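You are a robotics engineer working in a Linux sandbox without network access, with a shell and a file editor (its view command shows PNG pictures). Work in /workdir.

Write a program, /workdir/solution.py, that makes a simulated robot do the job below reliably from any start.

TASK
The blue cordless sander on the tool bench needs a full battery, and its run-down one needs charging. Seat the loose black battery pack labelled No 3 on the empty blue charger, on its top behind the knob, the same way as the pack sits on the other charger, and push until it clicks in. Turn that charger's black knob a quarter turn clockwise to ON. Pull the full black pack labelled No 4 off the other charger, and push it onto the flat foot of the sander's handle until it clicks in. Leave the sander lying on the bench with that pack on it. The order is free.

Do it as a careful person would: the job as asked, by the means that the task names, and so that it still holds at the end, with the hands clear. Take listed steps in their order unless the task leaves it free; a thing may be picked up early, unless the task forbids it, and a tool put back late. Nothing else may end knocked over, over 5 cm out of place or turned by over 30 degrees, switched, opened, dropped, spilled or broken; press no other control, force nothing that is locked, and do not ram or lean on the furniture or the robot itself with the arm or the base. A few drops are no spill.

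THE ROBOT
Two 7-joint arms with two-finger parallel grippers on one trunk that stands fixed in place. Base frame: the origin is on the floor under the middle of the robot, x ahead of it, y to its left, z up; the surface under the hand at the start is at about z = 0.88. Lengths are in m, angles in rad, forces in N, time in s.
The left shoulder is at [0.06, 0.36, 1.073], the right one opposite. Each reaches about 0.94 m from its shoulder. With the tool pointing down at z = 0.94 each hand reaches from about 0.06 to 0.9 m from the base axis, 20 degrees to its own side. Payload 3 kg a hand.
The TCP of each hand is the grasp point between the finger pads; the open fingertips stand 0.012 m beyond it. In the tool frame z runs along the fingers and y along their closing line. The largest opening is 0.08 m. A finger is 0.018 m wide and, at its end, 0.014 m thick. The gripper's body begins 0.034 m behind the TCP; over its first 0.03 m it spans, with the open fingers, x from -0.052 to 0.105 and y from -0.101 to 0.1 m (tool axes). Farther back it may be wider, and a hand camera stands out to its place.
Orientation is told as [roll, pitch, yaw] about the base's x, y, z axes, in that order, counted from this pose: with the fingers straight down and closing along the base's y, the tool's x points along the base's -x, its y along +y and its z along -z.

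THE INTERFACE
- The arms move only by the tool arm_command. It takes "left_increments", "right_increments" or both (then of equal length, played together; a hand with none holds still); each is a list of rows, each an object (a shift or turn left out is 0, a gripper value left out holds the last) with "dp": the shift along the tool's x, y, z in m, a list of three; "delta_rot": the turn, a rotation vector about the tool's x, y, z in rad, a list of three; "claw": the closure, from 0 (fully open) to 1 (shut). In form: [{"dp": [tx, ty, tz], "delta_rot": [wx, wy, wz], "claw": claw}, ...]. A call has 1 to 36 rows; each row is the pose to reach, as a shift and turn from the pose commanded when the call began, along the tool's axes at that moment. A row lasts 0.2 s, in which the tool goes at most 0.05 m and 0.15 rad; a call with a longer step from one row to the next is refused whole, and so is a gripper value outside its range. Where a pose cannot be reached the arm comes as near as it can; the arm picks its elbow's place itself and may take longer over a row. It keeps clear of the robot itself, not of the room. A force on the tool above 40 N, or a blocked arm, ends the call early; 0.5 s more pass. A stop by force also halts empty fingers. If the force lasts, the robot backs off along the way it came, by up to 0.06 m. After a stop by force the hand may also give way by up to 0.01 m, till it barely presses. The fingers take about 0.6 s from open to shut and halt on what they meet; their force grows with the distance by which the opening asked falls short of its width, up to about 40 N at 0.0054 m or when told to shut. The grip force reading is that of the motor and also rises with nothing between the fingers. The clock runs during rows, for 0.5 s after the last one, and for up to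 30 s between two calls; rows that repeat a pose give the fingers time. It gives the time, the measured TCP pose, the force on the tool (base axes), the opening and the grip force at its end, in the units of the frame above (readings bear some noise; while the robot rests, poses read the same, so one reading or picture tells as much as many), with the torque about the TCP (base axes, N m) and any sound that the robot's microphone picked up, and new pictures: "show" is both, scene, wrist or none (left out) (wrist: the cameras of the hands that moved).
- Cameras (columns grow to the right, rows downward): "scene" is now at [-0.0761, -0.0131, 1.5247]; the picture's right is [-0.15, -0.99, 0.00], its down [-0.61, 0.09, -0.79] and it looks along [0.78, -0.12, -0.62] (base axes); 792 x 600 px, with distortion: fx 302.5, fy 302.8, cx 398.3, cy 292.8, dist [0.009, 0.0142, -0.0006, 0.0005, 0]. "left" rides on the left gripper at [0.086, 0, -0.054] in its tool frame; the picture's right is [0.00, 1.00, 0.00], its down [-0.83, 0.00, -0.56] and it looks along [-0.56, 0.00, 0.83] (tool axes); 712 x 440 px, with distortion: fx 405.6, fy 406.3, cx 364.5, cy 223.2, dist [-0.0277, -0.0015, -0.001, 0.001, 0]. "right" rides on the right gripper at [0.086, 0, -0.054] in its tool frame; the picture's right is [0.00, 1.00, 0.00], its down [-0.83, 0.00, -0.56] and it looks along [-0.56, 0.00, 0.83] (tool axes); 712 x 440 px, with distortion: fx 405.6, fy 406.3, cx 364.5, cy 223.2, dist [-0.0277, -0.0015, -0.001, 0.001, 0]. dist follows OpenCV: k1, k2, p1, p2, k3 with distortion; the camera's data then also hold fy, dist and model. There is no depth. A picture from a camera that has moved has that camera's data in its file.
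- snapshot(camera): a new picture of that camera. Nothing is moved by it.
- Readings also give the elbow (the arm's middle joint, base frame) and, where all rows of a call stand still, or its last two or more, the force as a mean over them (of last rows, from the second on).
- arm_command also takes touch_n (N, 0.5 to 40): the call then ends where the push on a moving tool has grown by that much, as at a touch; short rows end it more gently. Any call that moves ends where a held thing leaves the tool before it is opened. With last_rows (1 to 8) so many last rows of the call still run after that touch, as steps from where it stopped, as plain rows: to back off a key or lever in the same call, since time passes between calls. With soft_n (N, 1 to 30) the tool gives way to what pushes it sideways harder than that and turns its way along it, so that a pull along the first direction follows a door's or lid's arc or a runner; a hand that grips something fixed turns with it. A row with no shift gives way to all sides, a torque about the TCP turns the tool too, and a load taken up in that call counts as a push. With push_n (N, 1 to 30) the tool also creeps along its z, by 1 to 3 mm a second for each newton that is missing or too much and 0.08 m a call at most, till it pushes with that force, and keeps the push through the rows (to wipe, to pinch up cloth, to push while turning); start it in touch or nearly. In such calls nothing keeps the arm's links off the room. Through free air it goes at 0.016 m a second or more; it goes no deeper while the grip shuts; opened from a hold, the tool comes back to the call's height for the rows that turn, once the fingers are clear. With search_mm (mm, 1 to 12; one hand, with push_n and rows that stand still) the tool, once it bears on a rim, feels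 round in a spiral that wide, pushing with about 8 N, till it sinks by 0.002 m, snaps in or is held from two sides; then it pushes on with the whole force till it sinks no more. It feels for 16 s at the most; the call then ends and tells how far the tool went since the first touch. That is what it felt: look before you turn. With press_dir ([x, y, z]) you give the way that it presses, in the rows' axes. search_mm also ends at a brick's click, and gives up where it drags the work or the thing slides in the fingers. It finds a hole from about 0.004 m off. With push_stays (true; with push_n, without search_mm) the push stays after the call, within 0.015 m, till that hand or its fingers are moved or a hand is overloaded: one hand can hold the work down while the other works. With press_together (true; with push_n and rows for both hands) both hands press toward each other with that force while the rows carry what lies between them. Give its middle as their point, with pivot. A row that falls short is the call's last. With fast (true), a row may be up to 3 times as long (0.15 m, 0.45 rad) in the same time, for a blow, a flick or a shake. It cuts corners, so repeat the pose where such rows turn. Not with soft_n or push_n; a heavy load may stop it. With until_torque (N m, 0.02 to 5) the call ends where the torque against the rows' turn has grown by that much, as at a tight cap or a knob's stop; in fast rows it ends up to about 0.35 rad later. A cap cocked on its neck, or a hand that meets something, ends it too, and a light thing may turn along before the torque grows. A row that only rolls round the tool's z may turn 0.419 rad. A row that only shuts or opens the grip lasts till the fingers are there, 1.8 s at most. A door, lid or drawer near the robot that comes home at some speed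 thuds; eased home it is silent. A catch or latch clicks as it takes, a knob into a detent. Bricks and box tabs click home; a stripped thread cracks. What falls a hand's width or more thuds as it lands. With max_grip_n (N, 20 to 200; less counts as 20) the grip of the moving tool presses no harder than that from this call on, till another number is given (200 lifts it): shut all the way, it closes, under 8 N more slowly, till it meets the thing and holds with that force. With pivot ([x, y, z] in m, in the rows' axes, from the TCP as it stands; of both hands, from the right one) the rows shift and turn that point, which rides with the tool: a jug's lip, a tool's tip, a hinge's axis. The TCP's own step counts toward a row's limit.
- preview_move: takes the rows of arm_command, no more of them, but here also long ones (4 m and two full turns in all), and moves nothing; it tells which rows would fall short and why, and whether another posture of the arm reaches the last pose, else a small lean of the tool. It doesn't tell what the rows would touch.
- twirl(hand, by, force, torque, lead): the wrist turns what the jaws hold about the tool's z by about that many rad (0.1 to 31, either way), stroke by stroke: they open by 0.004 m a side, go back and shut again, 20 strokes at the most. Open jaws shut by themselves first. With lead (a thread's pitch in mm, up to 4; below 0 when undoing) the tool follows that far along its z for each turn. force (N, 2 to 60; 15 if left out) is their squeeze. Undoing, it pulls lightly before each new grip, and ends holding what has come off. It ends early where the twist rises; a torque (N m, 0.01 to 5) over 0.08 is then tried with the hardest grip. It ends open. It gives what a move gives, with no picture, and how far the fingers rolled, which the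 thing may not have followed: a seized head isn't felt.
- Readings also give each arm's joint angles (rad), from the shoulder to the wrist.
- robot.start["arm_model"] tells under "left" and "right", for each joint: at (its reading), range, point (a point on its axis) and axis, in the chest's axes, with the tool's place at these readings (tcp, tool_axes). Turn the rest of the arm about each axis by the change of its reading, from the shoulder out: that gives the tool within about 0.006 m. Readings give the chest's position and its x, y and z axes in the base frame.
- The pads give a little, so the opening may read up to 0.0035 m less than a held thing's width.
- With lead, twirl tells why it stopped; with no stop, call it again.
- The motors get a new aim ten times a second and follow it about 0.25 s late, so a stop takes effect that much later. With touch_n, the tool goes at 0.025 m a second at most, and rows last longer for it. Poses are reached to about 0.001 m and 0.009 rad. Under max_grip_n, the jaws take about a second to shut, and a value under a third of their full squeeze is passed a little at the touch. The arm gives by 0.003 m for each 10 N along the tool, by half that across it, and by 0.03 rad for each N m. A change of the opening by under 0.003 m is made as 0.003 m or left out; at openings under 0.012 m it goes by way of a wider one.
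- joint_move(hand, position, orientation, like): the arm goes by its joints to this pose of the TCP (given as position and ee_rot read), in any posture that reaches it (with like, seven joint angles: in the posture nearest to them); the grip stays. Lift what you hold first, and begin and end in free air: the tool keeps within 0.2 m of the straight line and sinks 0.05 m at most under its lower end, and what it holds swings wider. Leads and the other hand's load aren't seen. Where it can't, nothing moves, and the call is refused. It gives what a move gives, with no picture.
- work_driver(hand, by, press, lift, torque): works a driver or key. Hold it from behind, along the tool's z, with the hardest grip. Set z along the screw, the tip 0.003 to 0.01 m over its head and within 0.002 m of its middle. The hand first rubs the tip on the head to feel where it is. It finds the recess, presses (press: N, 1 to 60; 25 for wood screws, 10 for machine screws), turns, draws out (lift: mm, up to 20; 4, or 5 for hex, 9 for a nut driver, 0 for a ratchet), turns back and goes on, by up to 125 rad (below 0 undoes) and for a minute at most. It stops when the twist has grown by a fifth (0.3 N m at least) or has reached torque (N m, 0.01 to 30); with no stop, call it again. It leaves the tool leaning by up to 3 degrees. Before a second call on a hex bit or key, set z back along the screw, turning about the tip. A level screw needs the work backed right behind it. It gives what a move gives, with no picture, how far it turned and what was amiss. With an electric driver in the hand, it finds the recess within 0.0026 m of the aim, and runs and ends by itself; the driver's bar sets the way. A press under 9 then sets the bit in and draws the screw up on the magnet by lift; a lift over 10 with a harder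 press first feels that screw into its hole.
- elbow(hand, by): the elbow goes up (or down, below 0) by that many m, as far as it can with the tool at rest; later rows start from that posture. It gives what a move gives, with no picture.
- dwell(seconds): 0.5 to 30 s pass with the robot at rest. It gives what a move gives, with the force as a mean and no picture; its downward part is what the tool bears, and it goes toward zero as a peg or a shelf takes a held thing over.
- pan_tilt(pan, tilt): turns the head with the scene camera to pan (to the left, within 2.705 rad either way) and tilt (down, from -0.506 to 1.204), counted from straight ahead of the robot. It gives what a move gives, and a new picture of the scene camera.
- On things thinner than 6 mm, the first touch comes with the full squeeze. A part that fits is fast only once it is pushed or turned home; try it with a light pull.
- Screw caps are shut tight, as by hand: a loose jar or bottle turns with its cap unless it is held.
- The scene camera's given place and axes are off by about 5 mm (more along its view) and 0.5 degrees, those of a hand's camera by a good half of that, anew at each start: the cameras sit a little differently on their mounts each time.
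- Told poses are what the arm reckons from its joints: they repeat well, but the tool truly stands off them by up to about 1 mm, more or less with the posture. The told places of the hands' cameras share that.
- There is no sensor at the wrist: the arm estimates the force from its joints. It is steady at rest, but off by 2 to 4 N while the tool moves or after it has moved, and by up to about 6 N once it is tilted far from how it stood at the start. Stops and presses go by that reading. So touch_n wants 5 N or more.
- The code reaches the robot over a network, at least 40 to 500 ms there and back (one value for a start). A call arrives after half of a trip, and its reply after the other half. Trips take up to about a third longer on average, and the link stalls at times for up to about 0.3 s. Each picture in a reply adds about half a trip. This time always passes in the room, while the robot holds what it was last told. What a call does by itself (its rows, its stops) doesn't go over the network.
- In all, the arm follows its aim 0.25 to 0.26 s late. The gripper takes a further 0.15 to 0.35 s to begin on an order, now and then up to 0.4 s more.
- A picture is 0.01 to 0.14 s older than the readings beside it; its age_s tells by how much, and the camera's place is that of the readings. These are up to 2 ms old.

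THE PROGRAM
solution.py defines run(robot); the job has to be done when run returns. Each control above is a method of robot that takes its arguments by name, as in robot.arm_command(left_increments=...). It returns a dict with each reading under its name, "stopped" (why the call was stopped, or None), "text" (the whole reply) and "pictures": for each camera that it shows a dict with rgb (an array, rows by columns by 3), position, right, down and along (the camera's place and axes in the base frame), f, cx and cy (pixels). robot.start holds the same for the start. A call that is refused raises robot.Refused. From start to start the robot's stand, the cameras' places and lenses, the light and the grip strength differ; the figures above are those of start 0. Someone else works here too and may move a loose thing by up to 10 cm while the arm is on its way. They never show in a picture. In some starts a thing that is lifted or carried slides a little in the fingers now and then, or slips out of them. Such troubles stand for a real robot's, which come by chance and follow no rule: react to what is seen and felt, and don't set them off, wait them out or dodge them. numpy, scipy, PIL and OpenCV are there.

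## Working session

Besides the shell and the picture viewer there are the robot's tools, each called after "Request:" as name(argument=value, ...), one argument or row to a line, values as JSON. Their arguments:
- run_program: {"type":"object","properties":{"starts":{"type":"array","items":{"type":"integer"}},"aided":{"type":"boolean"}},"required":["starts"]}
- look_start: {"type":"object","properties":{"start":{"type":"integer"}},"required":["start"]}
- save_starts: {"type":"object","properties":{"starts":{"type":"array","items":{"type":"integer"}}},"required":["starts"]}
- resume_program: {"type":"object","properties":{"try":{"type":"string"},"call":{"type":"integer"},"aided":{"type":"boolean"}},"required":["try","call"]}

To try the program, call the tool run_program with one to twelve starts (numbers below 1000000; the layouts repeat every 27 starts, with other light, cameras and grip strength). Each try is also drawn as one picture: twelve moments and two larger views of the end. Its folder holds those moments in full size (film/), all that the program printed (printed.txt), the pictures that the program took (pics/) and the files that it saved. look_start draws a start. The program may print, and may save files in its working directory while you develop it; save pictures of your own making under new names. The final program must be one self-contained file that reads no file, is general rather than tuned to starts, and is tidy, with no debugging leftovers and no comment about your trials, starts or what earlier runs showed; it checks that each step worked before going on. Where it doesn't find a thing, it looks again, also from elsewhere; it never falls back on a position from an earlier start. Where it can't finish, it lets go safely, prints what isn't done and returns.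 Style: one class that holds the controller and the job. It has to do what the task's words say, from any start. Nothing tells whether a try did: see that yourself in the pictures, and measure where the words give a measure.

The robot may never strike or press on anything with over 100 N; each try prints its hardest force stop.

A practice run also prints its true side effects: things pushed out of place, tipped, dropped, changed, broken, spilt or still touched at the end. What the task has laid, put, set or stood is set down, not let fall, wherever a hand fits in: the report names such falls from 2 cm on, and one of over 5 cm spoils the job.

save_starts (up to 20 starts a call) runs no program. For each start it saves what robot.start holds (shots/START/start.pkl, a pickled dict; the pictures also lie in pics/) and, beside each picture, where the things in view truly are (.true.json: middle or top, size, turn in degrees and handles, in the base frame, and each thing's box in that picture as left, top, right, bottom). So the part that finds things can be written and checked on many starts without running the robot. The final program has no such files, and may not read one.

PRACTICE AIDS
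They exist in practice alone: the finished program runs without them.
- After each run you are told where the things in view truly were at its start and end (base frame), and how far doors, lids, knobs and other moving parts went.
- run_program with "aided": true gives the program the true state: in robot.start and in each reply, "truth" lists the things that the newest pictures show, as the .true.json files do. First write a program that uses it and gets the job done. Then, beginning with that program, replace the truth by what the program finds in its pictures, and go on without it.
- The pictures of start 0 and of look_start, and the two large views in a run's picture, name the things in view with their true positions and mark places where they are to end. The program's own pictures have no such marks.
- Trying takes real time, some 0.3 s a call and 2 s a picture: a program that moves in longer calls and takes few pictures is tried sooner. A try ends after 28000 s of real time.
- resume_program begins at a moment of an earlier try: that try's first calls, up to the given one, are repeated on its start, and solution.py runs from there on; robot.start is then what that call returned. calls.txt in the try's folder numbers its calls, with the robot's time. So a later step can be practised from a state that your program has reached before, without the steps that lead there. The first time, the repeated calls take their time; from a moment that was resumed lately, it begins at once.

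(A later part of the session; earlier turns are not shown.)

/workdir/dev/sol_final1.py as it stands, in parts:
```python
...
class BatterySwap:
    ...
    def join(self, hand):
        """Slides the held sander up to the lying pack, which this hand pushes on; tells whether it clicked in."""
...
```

Request:
run_program(
  starts=[1001,1002,1003,1004,1005,1006,1007,1008,1009,1010,1011,1012],
)

```text
start 1001: the program ran to its end; ended at 366 s after 188 calls; force stops 0; side effects: none; picture: runs/026_start1001/film.png
truly, at the start (base frame, m): right battery charger middle [0.75, 0.02, 1.055], turned -90.0 degrees; right battery charger switch middle [0.54, -0.015, 0.945], turned to 0.0 degrees (shut 0.0, open 90.0); left battery charger middle [0.75, 0.28, 1.055], turned -90.0 degrees; cordless sander middle [0.528, -0.34, 0.916], turned -90.0 degrees
truly, at the end (base frame, m): right battery charger middle [0.75, 0.02, 1.055], turned -90.0 degrees; right battery charger switch middle [0.54, -0.015, 0.945], turned to 90.0 degrees (shut 0.0, open 90.0); left battery charger middle [0.75, 0.28, 1.055], turned -90.0 degrees; cordless sander middle [0.526, -0.339, 0.916], turned -90.0 degrees; battery pack middle [0.383, -0.389, 0.916], turned -90.0 degrees; cordless sander trigger middle [0.52, -0.36, 0.916], slid to -0.0 (shut 0.0, open 0.006)
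truly, parts that move: right battery charger switch turns from 0 (shut) to 90 (open) degrees: 0 at the start, 0 to 90 on the way, 90 at the end; cordless sander trigger slides from 0 (shut) to 6 (open) mm: -0 at the start, -0 to -0 on the way, -0 at the end; left battery charger switch turns from 0 (shut) to 90 (open) degrees: 90 at the start, 90 to 90 on the way, 90 at the end; drivers drawer slides from 0 (shut) to 337 (open) mm: 0 at the start, 0 to 0 on the way, 0 at the end; spanners drawer slides from 0 (shut) to 337 (open) mm: 0 at the start, 0 to 0 on the way, 0 at the end
The job is done.

start 1002: the program ran to its end; ended at 363 s after 190 calls; force stops 0; side effects: none; picture: runs/026_start1002/film.png
truly, at the start (base frame, m): right battery charger middle [0.75, -0.03, 1.055], turned -90.0 degrees; right battery charger switch middle [0.54, -0.065, 0.945], turned to 0.0 degrees (shut 0.0, open 90.0); left battery charger middle [0.75, 0.23, 1.055], turned -90.0 degrees; cordless sander middle [0.528, -0.39, 0.916], turned -90.0 degrees
truly, at the end (base frame, m): right battery charger middle [0.75, -0.03, 1.055], turned -90.0 degrees; right battery charger switch middle [0.54, -0.065, 0.945], turned to 90.0 degrees (shut 0.0, open 90.0); left battery charger middle [0.75, 0.23, 1.055], turned -90.0 degrees; cordless sander middle [0.528, -0.391, 0.916], turned -90.0 degrees; battery pack middle [0.385, -0.44, 0.916], turned -90.0 degrees; cordless sander trigger middle [0.522, -0.412, 0.916], slid to -0.0 (shut 0.0, open 0.006)
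truly, parts that move: right battery charger switch turns from 0 (shut) to 90 (open) degrees: 0 at the start, 0 to 90 on the way, 90 at the end; cordless sander trigger slides from 0 (shut) to 6 (open) mm: -0 at the start, -0 to -0 on the way, -0 at the end; left battery charger switch turns from 0 (shut) to 90 (open) degrees: 90 at the start, 90 to 90 on the way, 90 at the end; drivers drawer slides from 0 (shut) to 337 (open) mm: 0 at the start, 0 to 0 on the way, 0 at the end; spanners drawer slides from 0 (shut) to 337 (open) mm: 0 at the start, 0 to 0 on the way, 0 at the end
The job is done.

start 1003: the program ran to its end; ended at 379 s after 190 calls; force stops 0; side effects: none; picture: runs/026_start1003/film.png
truly, at the start (base frame, m): right battery charger middle [0.75, 0.07, 1.055], turned -90.0 degrees; right battery charger switch middle [0.54, 0.035, 0.945], turned to 0.0 degrees (shut 0.0, open 90.0); left battery charger middle [0.75, 0.33, 1.055], turned -90.0 degrees; cordless sander middle [0.528, -0.29, 0.916], turned -90.0 degrees
truly, at the end (base frame, m): right battery charger middle [0.75, 0.07, 1.055], turned -90.0 degrees; right battery charger switch middle [0.54, 0.035, 0.945], turned to 90.0 degrees (shut 0.0, open 90.0); left battery charger middle [0.75, 0.33, 1.055], turned -90.0 degrees; cordless sander middle [0.529, -0.29, 0.916], turned -90.0 degrees; battery pack middle [0.386, -0.34, 0.916], turned -90.0 degrees; left battery charger switch middle [0.54, 0.295, 0.945], turned to 90.0 degrees (shut 0.0, open 90.0); cordless sander trigger middle [0.523, -0.311, 0.916], slid to -0.0 (shut 0.0, open 0.006); reveal board middle [0.46, -0.73, 0.891], turned -88.0 degrees
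truly, parts that move: right battery charger switch turns from 0 (shut) to 90 (open) degrees: 0 at the start, 0 to 90 on the way, 90 at the end; left battery charger switch turns from 0 (shut) to 90 (open) degrees: 90 at the start, 90 to 90 on the way, 90 at the end; cordless sander trigger slides from 0 (shut) to 6 (open) mm: -0 at the start, -0 to -0 on the way, -0 at the end; drivers drawer slides from 0 (shut) to 337 (open) mm: 0 at the start, 0 to 0 on the way, 0 at the end; spanners drawer slides from 0 (shut) to 337 (open) mm: 0 at the start, 0 to 0 on the way, 0 at the end; first screw cabinet drawer slides from 0 (shut) to 120 (open) mm: -0 at the start, -0 to -0 on the way, -0 at the end
The job is done.

start 1004: the program ran to its end; ended at 365 s after 190 calls; force stops 0; side effects: none; picture: runs/026_start1004/film.png
truly, at the start (base frame, m): right battery charger middle [0.75, 0.02, 1.055], turned -90.0 degrees; right battery charger switch middle [0.54, -0.015, 0.945], turned to 0.0 degrees (shut 0.0, open 90.0); left battery charger middle [0.75, 0.28, 1.055], turned -90.0 degrees; cordless sander middle [0.528, -0.34, 0.916], turned -90.0 degrees
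truly, at the end (base frame, m): right battery charger middle [0.75, 0.02, 1.055], turned -90.0 degrees; right battery charger switch middle [0.54, -0.015, 0.945], turned to 90.0 degrees (shut 0.0, open 90.0); left battery charger middle [0.75, 0.28, 1.055], turned -90.0 degrees; cordless sander middle [0.529, -0.339, 0.916], turned -90.0 degrees; battery pack middle [0.386, -0.39, 0.916], turned -90.0 degrees; cordless sander trigger middle [0.522, -0.36, 0.916], slid to -0.0 (shut 0.0, open 0.006)
truly, parts that move: right battery charger switch turns from 0 (shut) to 90 (open) degrees: 0 at the start, 0 to 90 on the way, 90 at the end; cordless sander trigger slides from 0 (shut) to 6 (open) mm: -0 at the start, -0 to -0 on the way, -0 at the end; left battery charger switch turns from 0 (shut) to 90 (open) degrees: 90 at the start, 90 to 90 on the way, 90 at the end; drivers drawer slides from 0 (shut) to 337 (open) mm: 0 at the start, 0 to 0 on the way, 0 at the end; spanners drawer slides from 0 (shut) to 337 (open) mm: 0 at the start, 0 to 0 on the way, 0 at the end
The job is done.

start 1005: the program ran to its end; ended at 343 s after 191 calls; force stops 0; side effects: none; picture: runs/026_start1005/film.png
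truly, at the start (base frame, m): right battery charger middle [0.75, -0.03, 1.055], turned -90.0 degrees; right battery charger switch middle [0.54, -0.065, 0.945], turned to 0.0 degrees (shut 0.0, open 90.0); left battery charger middle [0.75, 0.23, 1.055], turned -90.0 degrees; cordless sander middle [0.528, -0.39, 0.916], turned -90.0 degrees
truly, at the end (base frame, m): right battery charger middle [0.75, -0.03, 1.055], turned -90.0 degrees; right battery charger switch middle [0.54, -0.065, 0.945], turned to 90.0 degrees (shut 0.0, open 90.0); left battery charger middle [0.75, 0.23, 1.055], turned -90.0 degrees; cordless sander middle [0.528, -0.393, 0.916], turned -91.0 degrees; battery pack middle [0.385, -0.441, 0.916], turned -91.0 degrees; cordless sander trigger middle [0.522, -0.414, 0.916], slid to -0.0 (shut 0.0, open 0.006)
truly, parts that move: right battery charger switch turns from 0 (shut) to 90 (open) degrees: 0 at the start, 0 to 90 on the way, 90 at the end; cordless sander trigger slides from 0 (shut) to 6 (open) mm: -0 at the start, -0 to -0 on the way, -0 at the end; left battery charger switch turns from 0 (shut) to 90 (open) degrees: 90 at the start, 90 to 90 on the way, 90 at the end; drivers drawer slides from 0 (shut) to 337 (open) mm: 0 at the start, 0 to 0 on the way, 0 at the end; spanners drawer slides from 0 (shut) to 337 (open) mm: 0 at the start, 0 to 0 on the way, 0 at the end; first screw cabinet drawer slides from 0 (shut) to 120 (open) mm: -0 at the start, -0 to -0 on the way, -0 at the end
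The job is done.

start 1006: the program ran to its end; ended at 440 s after 206 calls; force stops 0; side effects: none; picture: runs/026_start1006/film.png
truly, at the start (base frame, m): right battery charger middle [0.75, 0.07, 1.055], turned -90.0 degrees; right battery charger switch middle [0.54, 0.035, 0.945], turned to 0.0 degrees (shut 0.0, open 90.0); left battery charger middle [0.75, 0.33, 1.055], turned -90.0 degrees; cordless sander middle [0.528, -0.29, 0.916], turned -90.0 degrees; left battery charger switch middle [0.54, 0.295, 0.945], turned to 90.0 degrees (shut 0.0, open 90.0)
truly, at the end (base frame, m): right battery charger middle [0.75, 0.07, 1.055], turned -90.0 degrees; right battery charger switch middle [0.54, 0.035, 0.945], turned to 90.0 degrees (shut 0.0, open 90.0); left battery charger middle [0.75, 0.33, 1.055], turned -90.0 degrees; cordless sander middle [0.531, -0.295, 0.916], turned -92.0 degrees; battery pack middle [0.386, -0.34, 0.916], turned -92.0 degrees; left battery charger switch middle [0.54, 0.295, 0.945], turned to 90.0 degrees (shut 0.0, open 90.0); cordless sander trigger middle [0.524, -0.316, 0.916], slid to -0.0 (shut 0.0, open 0.006); reveal board middle [0.46, -0.73, 0.891], turned -88.0 degrees
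truly, parts that move: right battery charger switch turns from 0 (shut) to 90 (open) degrees: 0 at the start, 0 to 90 on the way, 90 at the end; left battery charger switch turns from 0 (shut) to 90 (open) degrees: 90 at the start, 90 to 90 on the way, 90 at the end; cordless sander trigger slides from 0 (shut) to 6 (open) mm: -0 at the start, -0 to -0 on the way, -0 at the end; drivers drawer slides from 0 (shut) to 337 (open) mm: 0 at the start, 0 to 0 on the way, 0 at the end; spanners drawer slides from 0 (shut) to 337 (open) mm: 0 at the start, 0 to 0 on the way, 0 at the end
The job is done.

start 1007: the program ran to its end; ended at 414 s after 213 calls; force stops 0; side effects: none; picture: runs/026_start1007/film.png
truly, at the start (base frame, m): right battery charger middle [0.75, 0.02, 1.055], turned -90.0 degrees; right battery charger switch middle [0.54, -0.015, 0.945], turned to 0.0 degrees (shut 0.0, open 90.0); left battery charger middle [0.75, 0.28, 1.055], turned -90.0 degrees; cordless sander middle [0.528, -0.34, 0.916], turned -90.0 degrees
truly, at the end (base frame, m): right battery charger middle [0.75, 0.02, 1.055], turned -90.0 degrees; right battery charger switch middle [0.54, -0.015, 0.945], turned to 90.0 degrees (shut 0.0, open 90.0); left battery charger middle [0.75, 0.28, 1.055], turned -90.0 degrees; cordless sander middle [0.525, -0.34, 0.916], turned -89.0 degrees; battery pack middle [0.383, -0.391, 0.916], turned -89.0 degrees; cordless sander trigger middle [0.519, -0.361, 0.916], slid to -0.0 (shut 0.0, open 0.006)
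truly, parts that move: right battery charger switch turns from 0 (shut) to 90 (open) degrees: 0 at the start, 0 to 90 on the way, 90 at the end; cordless sander trigger slides from 0 (shut) to 6 (open) mm: -0 at the start, -0 to -0 on the way, -0 at the end; left battery charger switch turns from 0 (shut) to 90 (open) degrees: 90 at the start, 90 to 90 on the way, 90 at the end; drivers drawer slides from 0 (shut) to 337 (open) mm: 0 at the start, 0 to 0 on the way, 0 at the end; spanners drawer slides from 0 (shut) to 337 (open) mm: 0 at the start, 0 to 0 on the way, 0 at the end
The job is done.

start 1008: the program ran to its end; ended at 372 s after 188 calls; force stops 0; side effects: none; picture: runs/026_start1008/film.png
truly, at the start (base frame, m): right battery charger middle [0.75, -0.03, 1.055], turned -90.0 degrees; right battery charger switch middle [0.54, -0.065, 0.945], turned to 0.0 degrees (shut 0.0, open 90.0); left battery charger middle [0.75, 0.23, 1.055], turned -90.0 degrees; cordless sander middle [0.528, -0.39, 0.916], turned -90.0 degrees
truly, at the end (base frame, m): right battery charger middle [0.75, -0.03, 1.055], turned -90.0 degrees; right battery charger switch middle [0.54, -0.065, 0.945], turned to 90.0 degrees (shut 0.0, open 90.0); left battery charger middle [0.75, 0.23, 1.055], turned -90.0 degrees; cordless sander middle [0.528, -0.395, 0.916], turned -92.0 degrees; battery pack middle [0.383, -0.44, 0.916], turned -92.0 degrees; cordless sander trigger middle [0.521, -0.416, 0.916], slid to -0.0 (shut 0.0, open 0.006)
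truly, parts that move: right battery charger switch turns from 0 (shut) to 90 (open) degrees: 0 at the start, 0 to 90 on the way, 90 at the end; cordless sander trigger slides from 0 (shut) to 6 (open) mm: -0 at the start, -0 to -0 on the way, -0 at the end; left battery charger switch turns from 0 (shut) to 90 (open) degrees: 90 at the start, 90 to 90 on the way, 90 at the end; drivers drawer slides from 0 (shut) to 337 (open) mm: 0 at the start, 0 to 0 on the way, 0 at the end; spanners drawer slides from 0 (shut) to 337 (open) mm: 0 at the start, 0 to 0 on the way, 0 at the end
The job is done.

start 1009: the program ran to its end; ended at 520 s after 286 calls; force stops 1, the hardest at 40 N; side effects: none; picture: runs/026_start1009/film.png
truly, at the start (base frame, m): right battery charger middle [0.75, 0.07, 1.055], turned -90.0 degrees; right battery charger switch middle [0.54, 0.035, 0.945], turned to 0.0 degrees (shut 0.0, open 90.0); left battery charger middle [0.75, 0.33, 1.055], turned -90.0 degrees; cordless sander middle [0.528, -0.29, 0.916], turned -90.0 degrees; left battery charger switch middle [0.54, 0.295, 0.945], turned to 90.0 degrees (shut 0.0, open 90.0)
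truly, at the end (base frame, m): right battery charger middle [0.75, 0.07, 1.055], turned -90.0 degrees; right battery charger switch middle [0.54, 0.035, 0.945], turned to 90.0 degrees (shut 0.0, open 90.0); left battery charger middle [0.75, 0.33, 1.055], turned -90.0 degrees; cordless sander middle [0.601, -0.268, 0.916], turned -92.0 degrees; battery pack middle [0.456, -0.312, 0.916], turned -92.0 degrees; left battery charger switch middle [0.54, 0.295, 0.945], turned to 90.0 degrees (shut 0.0, open 90.0); reveal board middle [0.46, -0.73, 0.891], turned -88.0 degrees
truly, parts that move: right battery charger switch turns from 0 (shut) to 90 (open) degrees: 0 at the start, 0 to 90 on the way, 90 at the end; left battery charger switch turns from 0 (shut) to 90 (open) degrees: 90 at the start, 90 to 90 on the way, 90 at the end; cordless sander trigger slides from 0 (shut) to 6 (open) mm: -0 at the start, -0 to -0 on the way, -0 at the end; drivers drawer slides from 0 (shut) to 337 (open) mm: 0 at the start, 0 to 0 on the way, 0 at the end; spanners drawer slides from 0 (shut) to 337 (open) mm: 0 at the start, 0 to 0 on the way, 0 at the end; first screw cabinet drawer slides from 0 (shut) to 120 (open) mm: -0 at the start, -0 to -0 on the way, -0 at the end; second screw cabinet drawer slides from 0 (shut) to 120 (open) mm: 0 at the start, 0 to 0 on the way, 0 at the end; seventh screw cabinet drawer slides from 0 (shut) to 120 (open) mm: 0 at the start, 0 to 0 on the way, 0 at the end
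The job is done.

start 1010: the program ran to its end; ended at 506 s after 265 calls; force stops 0; side effects: none; picture: runs/026_start1010/film.png
truly, at the start (base frame, m): right battery charger middle [0.75, 0.02, 1.055], turned -90.0 degrees; right battery charger switch middle [0.54, -0.015, 0.945], turned to 0.0 degrees (shut 0.0, open 90.0); left battery charger middle [0.75, 0.28, 1.055], turned -90.0 degrees; cordless sander middle [0.528, -0.34, 0.916], turned -90.0 degrees
truly, at the end (base frame, m): right battery charger middle [0.75, 0.02, 1.055], turned -90.0 degrees; right battery charger switch middle [0.54, -0.015, 0.945], turned to 90.0 degrees (shut 0.0, open 90.0); left battery charger middle [0.75, 0.28, 1.055], turned -90.0 degrees; cordless sander middle [0.526, -0.334, 0.916], turned -87.0 degrees; battery pack middle [0.386, -0.392, 0.916], turned -87.0 degrees; cordless sander trigger middle [0.521, -0.355, 0.916], slid to -0.0 (shut 0.0, open 0.006)
truly, parts that move: right battery charger switch turns from 0 (shut) to 90 (open) degrees: 0 at the start, 0 to 90 on the way, 90 at the end; cordless sander trigger slides from 0 (shut) to 6 (open) mm: -0 at the start, -0 to -0 on the way, -0 at the end; left battery charger switch turns from 0 (shut) to 90 (open) degrees: 90 at the start, 90 to 90 on the way, 90 at the end; drivers drawer slides from 0 (shut) to 337 (open) mm: 0 at the start, 0 to 0 on the way, 0 at the end; spanners drawer slides from 0 (shut) to 337 (open) mm: 0 at the start, 0 to 0 on the way, 0 at the end
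The job is done.

start 1011: the program ran to its end; ended at 355 s after 187 calls; force stops 0; side effects: none; picture: runs/026_start1011/film.png
truly, at the start (base frame, m): right battery charger middle [0.75, -0.03, 1.055], turned -90.0 degrees; right battery charger switch middle [0.54, -0.065, 0.945], turned to 0.0 degrees (shut 0.0, open 90.0); left battery charger middle [0.75, 0.23, 1.055], turned -90.0 degrees; cordless sander middle [0.528, -0.39, 0.916], turned -90.0 degrees
truly, at the end (base frame, m): right battery charger middle [0.75, -0.03, 1.055], turned -90.0 degrees; right battery charger switch middle [0.54, -0.065, 0.945], turned to 90.0 degrees (shut 0.0, open 90.0); left battery charger middle [0.75, 0.23, 1.055], turned -90.0 degrees; cordless sander middle [0.528, -0.389, 0.916], turned -91.0 degrees; battery pack middle [0.385, -0.438, 0.916], turned -91.0 degrees; cordless sander trigger middle [0.522, -0.41, 0.916], slid to -0.0 (shut 0.0, open 0.006)
truly, parts that move: right battery charger switch turns from 0 (shut) to 90 (open) degrees: 0 at the start, 0 to 90 on the way, 90 at the end; cordless sander trigger slides from 0 (shut) to 6 (open) mm: -0 at the start, -0 to -0 on the way, -0 at the end; left battery charger switch turns from 0 (shut) to 90 (open) degrees: 90 at the start, 90 to 90 on the way, 90 at the end; drivers drawer slides from 0 (shut) to 337 (open) mm: 0 at the start, 0 to 0 on the way, 0 at the end; spanners drawer slides from 0 (shut) to 337 (open) mm: 0 at the start, 0 to 0 on the way, 0 at the end
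The job is done.

start 1012: the program ran to its end; ended at 416 s after 222 calls; force stops 1, the hardest at 40 N; side effects: none; picture: runs/026_start1012/film.png
truly, at the start (base frame, m): right battery charger middle [0.75, 0.07, 1.055], turned -90.0 degrees; right battery charger switch middle [0.54, 0.035, 0.945], turned to 0.0 degrees (shut 0.0, open 90.0); left battery charger middle [0.75, 0.33, 1.055], turned -90.0 degrees; cordless sander middle [0.528, -0.29, 0.916], turned -90.0 degrees
truly, at the end (base frame, m): right battery charger middle [0.75, 0.07, 1.055], turned -90.0 degrees; right battery charger switch middle [0.54, 0.035, 0.945], turned to 90.0 degrees (shut 0.0, open 90.0); left battery charger middle [0.75, 0.33, 1.055], turned -90.0 degrees; cordless sander middle [0.53, -0.294, 0.916], turned -92.0 degrees; battery pack middle [0.385, -0.338, 0.916], turned -92.0 degrees; left battery charger switch middle [0.54, 0.295, 0.945], turned to 90.0 degrees (shut 0.0, open 90.0); cordless sander trigger middle [0.523, -0.315, 0.916], slid to -0.0 (shut 0.0, open 0.006); reveal board middle [0.46, -0.73, 0.891], turned -88.0 degrees
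truly, parts that move: right battery charger switch turns from 0 (shut) to 90 (open) degrees: 0 at the start, 0 to 90 on the way, 90 at the end; left battery charger switch turns from 0 (shut) to 90 (open) degrees: 90 at the start, 90 to 90 on the way, 90 at the end; cordless sander trigger slides from 0 (shut) to 6 (open) mm: -0 at the start, -0 to -0 on the way, -0 at the end; drivers drawer slides from 0 (shut) to 337 (open) mm: 0 at the start, 0 to 0 on the way, 0 at the end; spanners drawer slides from 0 (shut) to 337 (open) mm: 0 at the start, 0 to 0 on the way, 0 at the end
The job is done.
```

```bash
cd /workdir; for s in 1006 1007 1009 1010 1012; do mkdir -p data/r26/s$s; cp -r runs/026_start$s/pics/* runs/026_start$s/calls.txt data/r26/s$s/ ; cp -r runs/026_start$s/film data/r26/s$s/; done; ls runs/026_start1009 runs/026_start1009/film; head -5 runs/026_start1009/calls.txt | cut -c1-250; grep -n -i "stop\|heard" runs/026_start1009/calls.txt | cut -c1-220; python3 - <<'E'
from PIL import Image
import numpy as np
ims=[Image.open(f'runs/026_start{s}/film.png').convert('RGB') for s in range(1001,1013)]
print(ims[0].size)
t=[np.array(i.crop((170,720,540,900)).resize((555,270),Image.LANCZOS)) for i in ims]
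Image.fromarray(np.vstack([np.hstack(t[k:k+3]) for k in range(0,12,3)])).save('/tmp/ends.png')
E
```

```text
runs/026_start1009:
calls.txt
film
film.png
pics
printed.txt
solution.py

runs/026_start1009/film:
00_0s.png
01_14s.png
02_47s.png
03_65s.png
04_92s.png
05_122s.png
06_155s.png
07_197s.png
08_246s.png
09_348s.png
10_429s.png
11_520s.png
1 2.8 s arm_command
2 6.4 s arm_command
3 7.6 s pan_tilt
4 7.7 s snapshot
5 11.1 s arm_command
(1280, 1000)
```

View /tmp/ends.png

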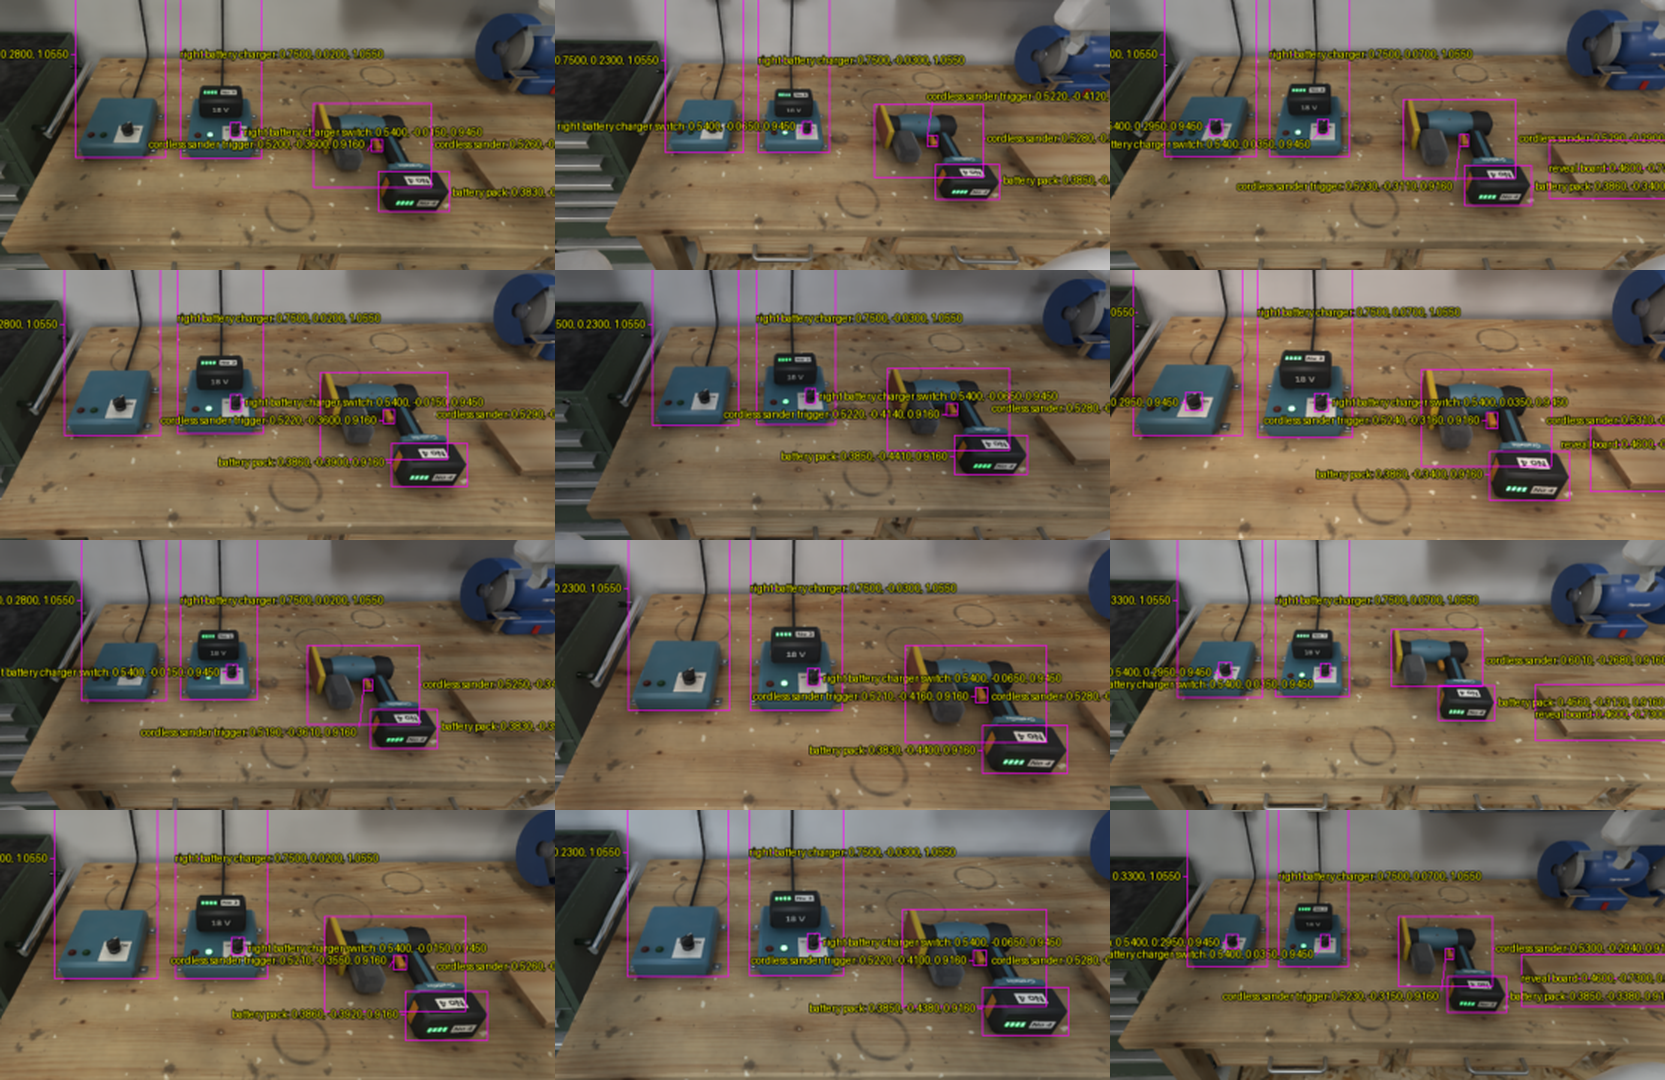

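```bash
cd /workdir; cat > dev/sheet.py <<'E'
import sys,glob,json,numpy as np,cv2
from PIL import Image
def sheet(s,out,first=12,last=999,cols=8):
    d=f'runs/026_start{s}' if not str(s).startswith('runs') else s
    calls=[l.split() for l in open(d+'/calls.txt')]
    shots=[c for c in calls if c[3] in('snapshot','pan_tilt')]
    files=[f for f in sorted(glob.glob(d+'/pics/*.png')) if '/000_' not in f]
    t=[]
    for c,f in list(zip(shots,files))[first:last]:
        im=np.array(Image.open(f).convert('RGB').resize((228,141),Image.LANCZOS)); im=(255*(im/255.)**0.75).astype(np.uint8)
        cv2.putText(im,'#%s %s %ss'%(c[0],f.split('_')[-1][0],c[1].split('.')[0]),(2,12),0,0.42,(255,255,0),1,cv2.LINE_AA); t.append(im)
    while len(t)%cols: t.append(t[0]*0)
    Image.fromarray(np.vstack([np.hstack(t[k:k+cols]) for k in range(0,len(t),cols)])).save(out); print(s,len(shots),len(files))
if __name__=='__main__':
    for s in sys.argv[1:]: sheet(s,'/tmp/s%s.png'%s[-4:],first=14)
E
python3 dev/sheet.py 1009 1012 1010 1007 1006
```

```text
1009 61 61
1012 49 49
1010 58 58
1007 49 49
1006 47 47
```

View /tmp/s1009.png

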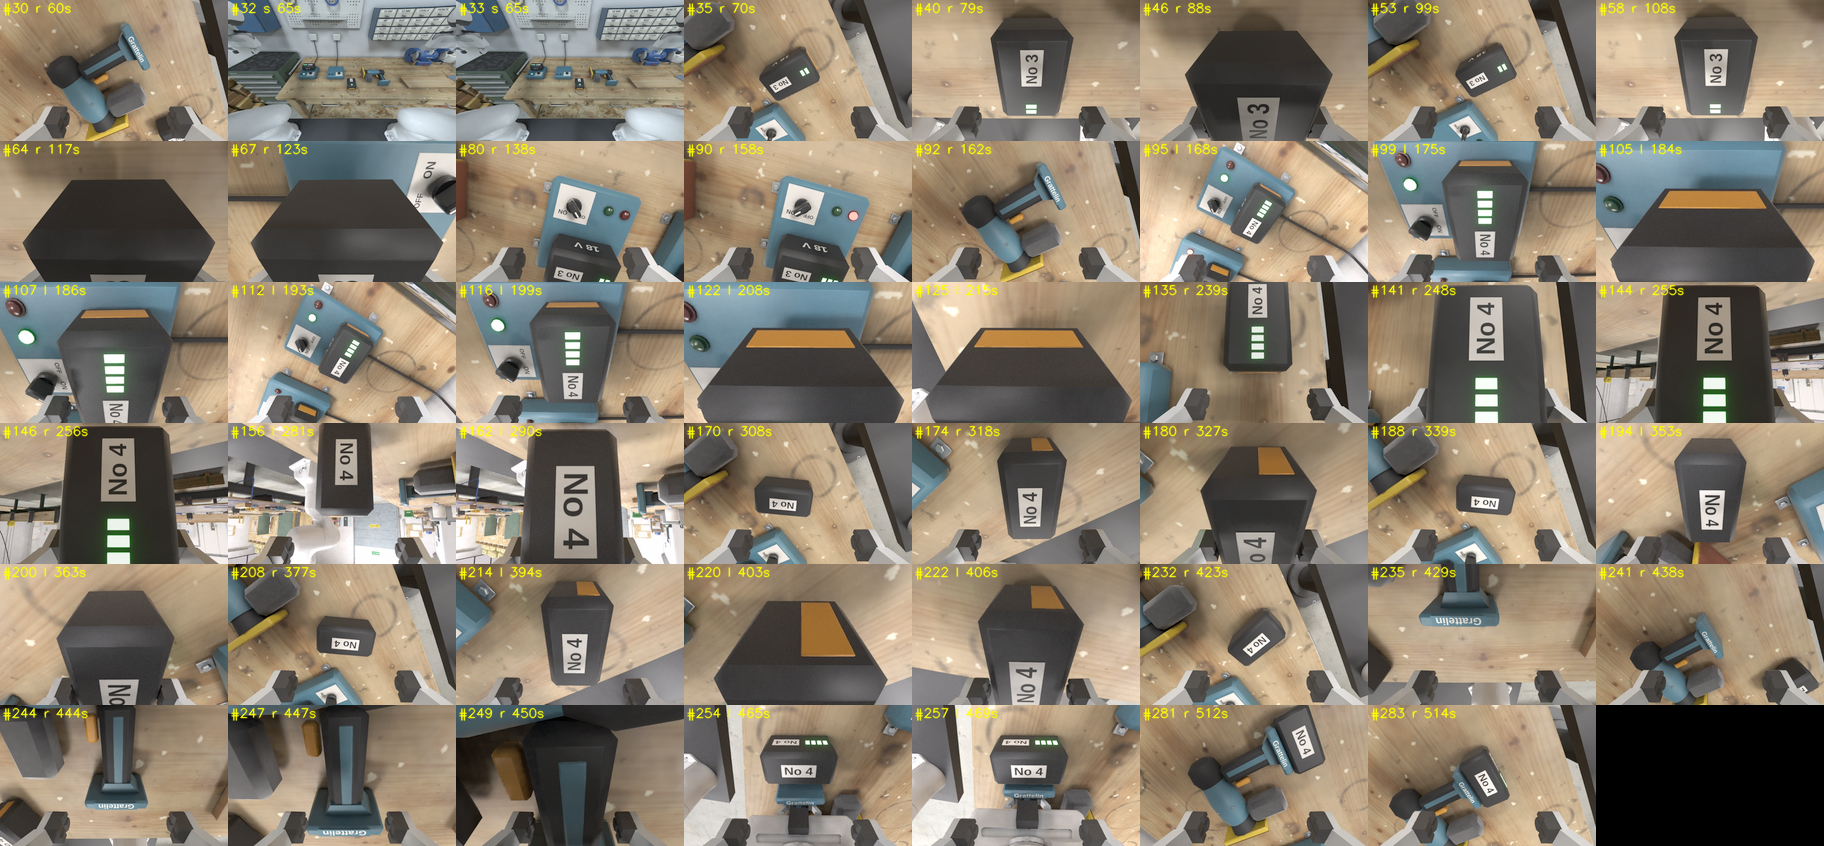

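View /tmp/s1012.png

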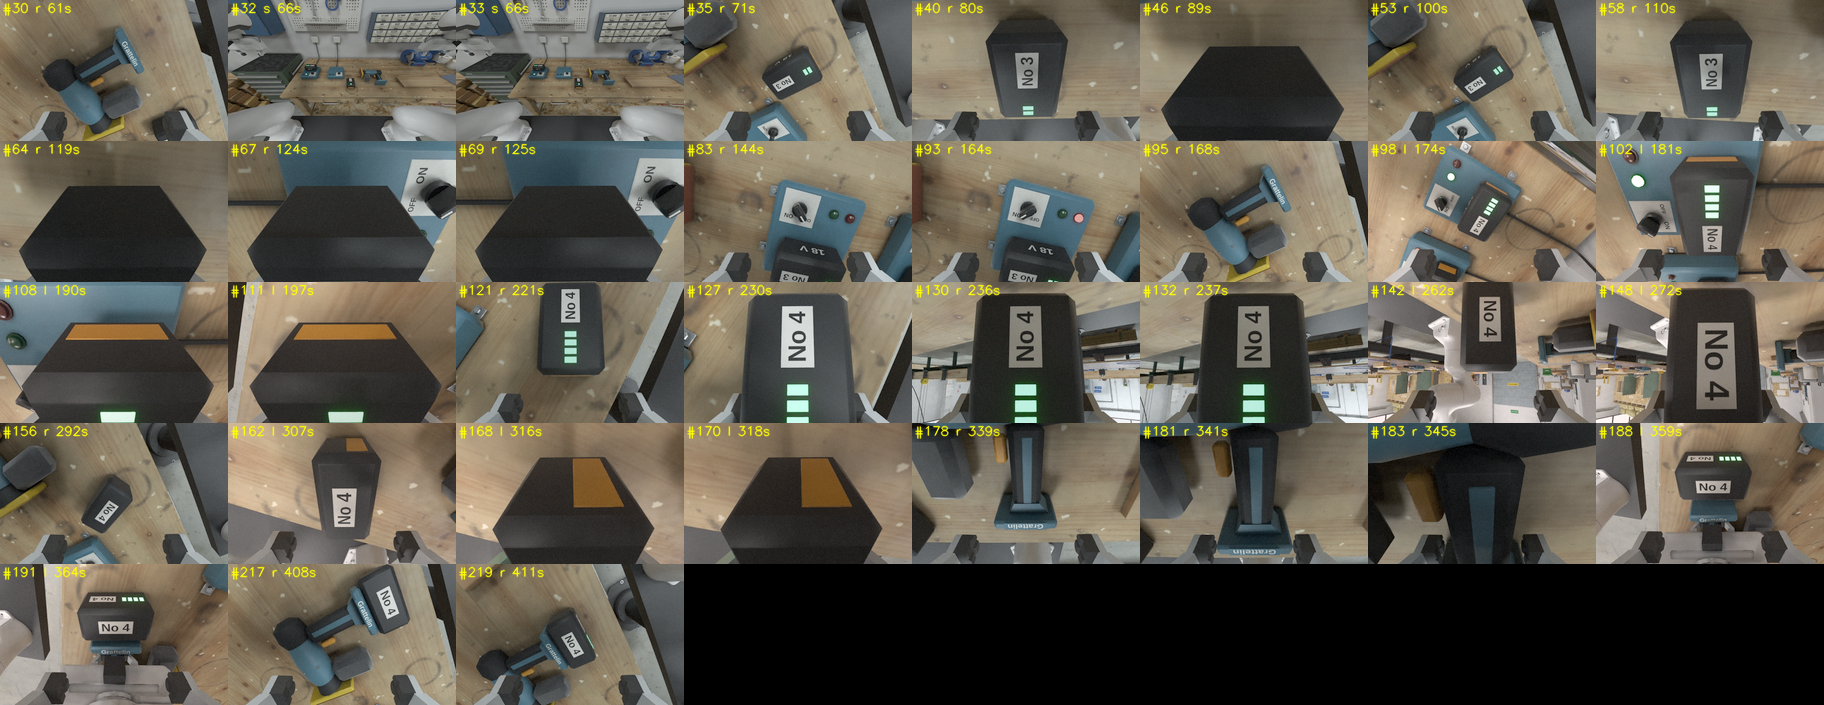

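View /tmp/s1010.png

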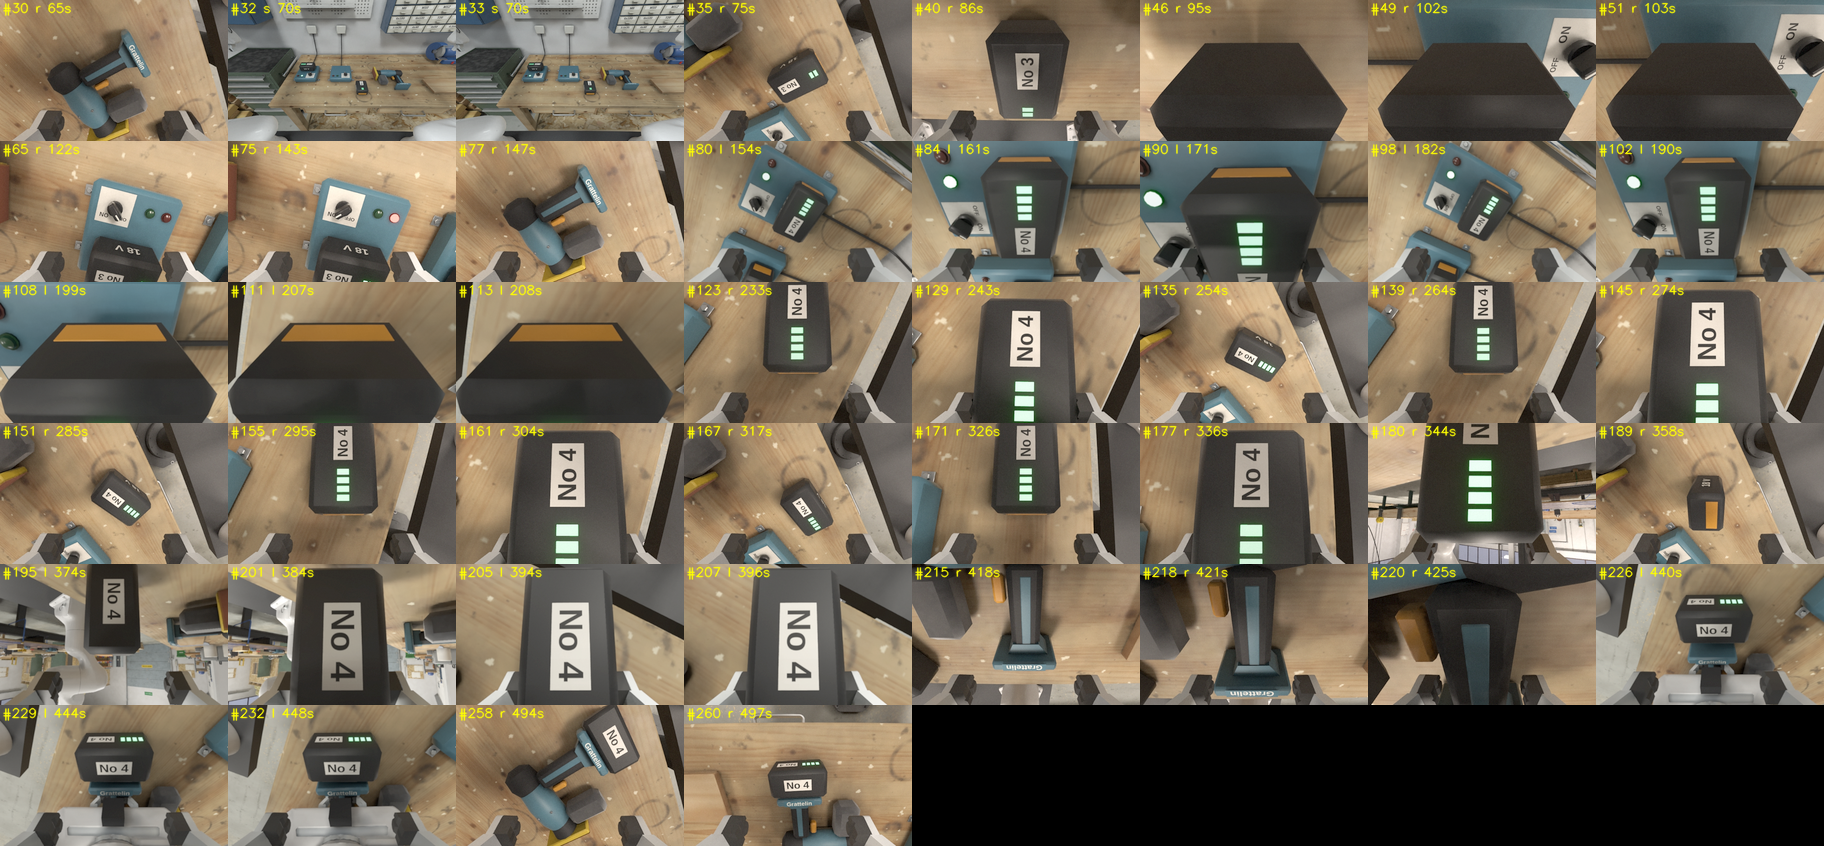

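```bash
cd /workdir; sed -n 160,170p runs/026_start1009/calls.txt | tr '\n' ';'; echo; sed -n 146,156p runs/026_start1012/calls.txt | tr '\n' ';'; python3 - <<'E'
from PIL import Image
import numpy as np
Image.fromarray(np.vstack([np.array(Image.open('/tmp/s%d.png'%s)) for s in (1007,1006)])).save('/tmp/a.png')
E
```

```text
160 288.0 s arm_command;161 290.4 s arm_command;162 290.5 s snapshot;163 295.2 s arm_command;164 296.4 s arm_command;165 297.2 s arm_command;166 298.8 s arm_command;167 300.2 s arm_command;168 304.8 s arm_command;169 308.6 s arm_command;170 308.7 s snapshot;
146 269.7 s arm_command;147 272.1 s arm_command;148 272.2 s snapshot;149 277.0 s arm_command;150 280.1 s arm_command;151 280.9 s arm_command;152 282.3 s arm_command;153 283.7 s arm_command;154 288.4 s arm_command;155 292.1 s arm_command;156 292.1 s snapshot;
```

View /tmp/a.png

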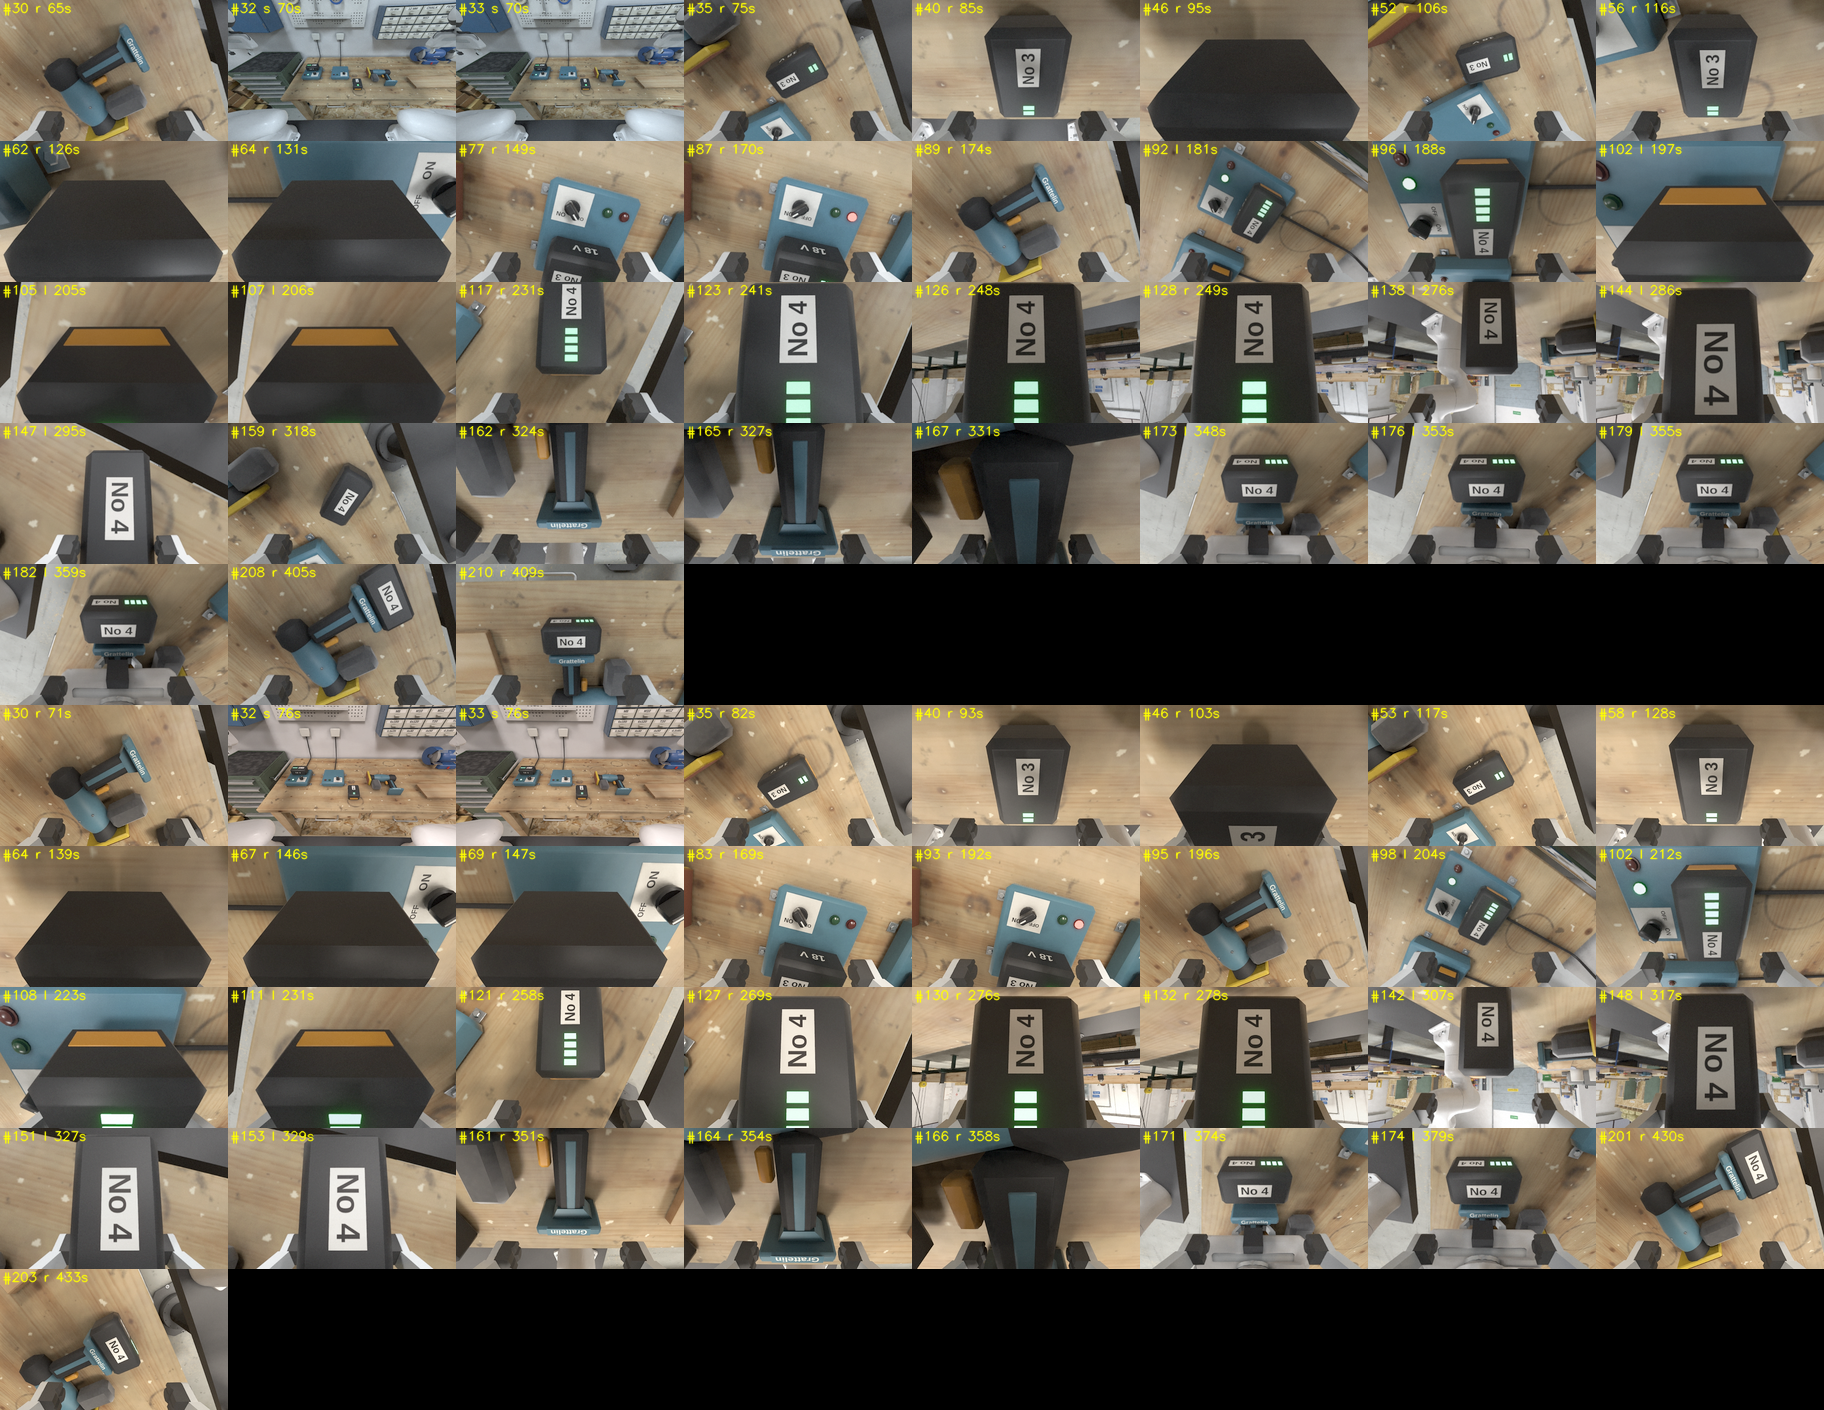

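```bash
cd /workdir; cat > solution.py <<'E'
def run(robot):
    print("\n".join(l for l in robot.start["text"].splitlines() if not l.startswith(("right_", "chest", "head"))))
    robot.snapshot(camera="scene"); robot.snapshot(camera="left")
E
```

```text
(no output)
```

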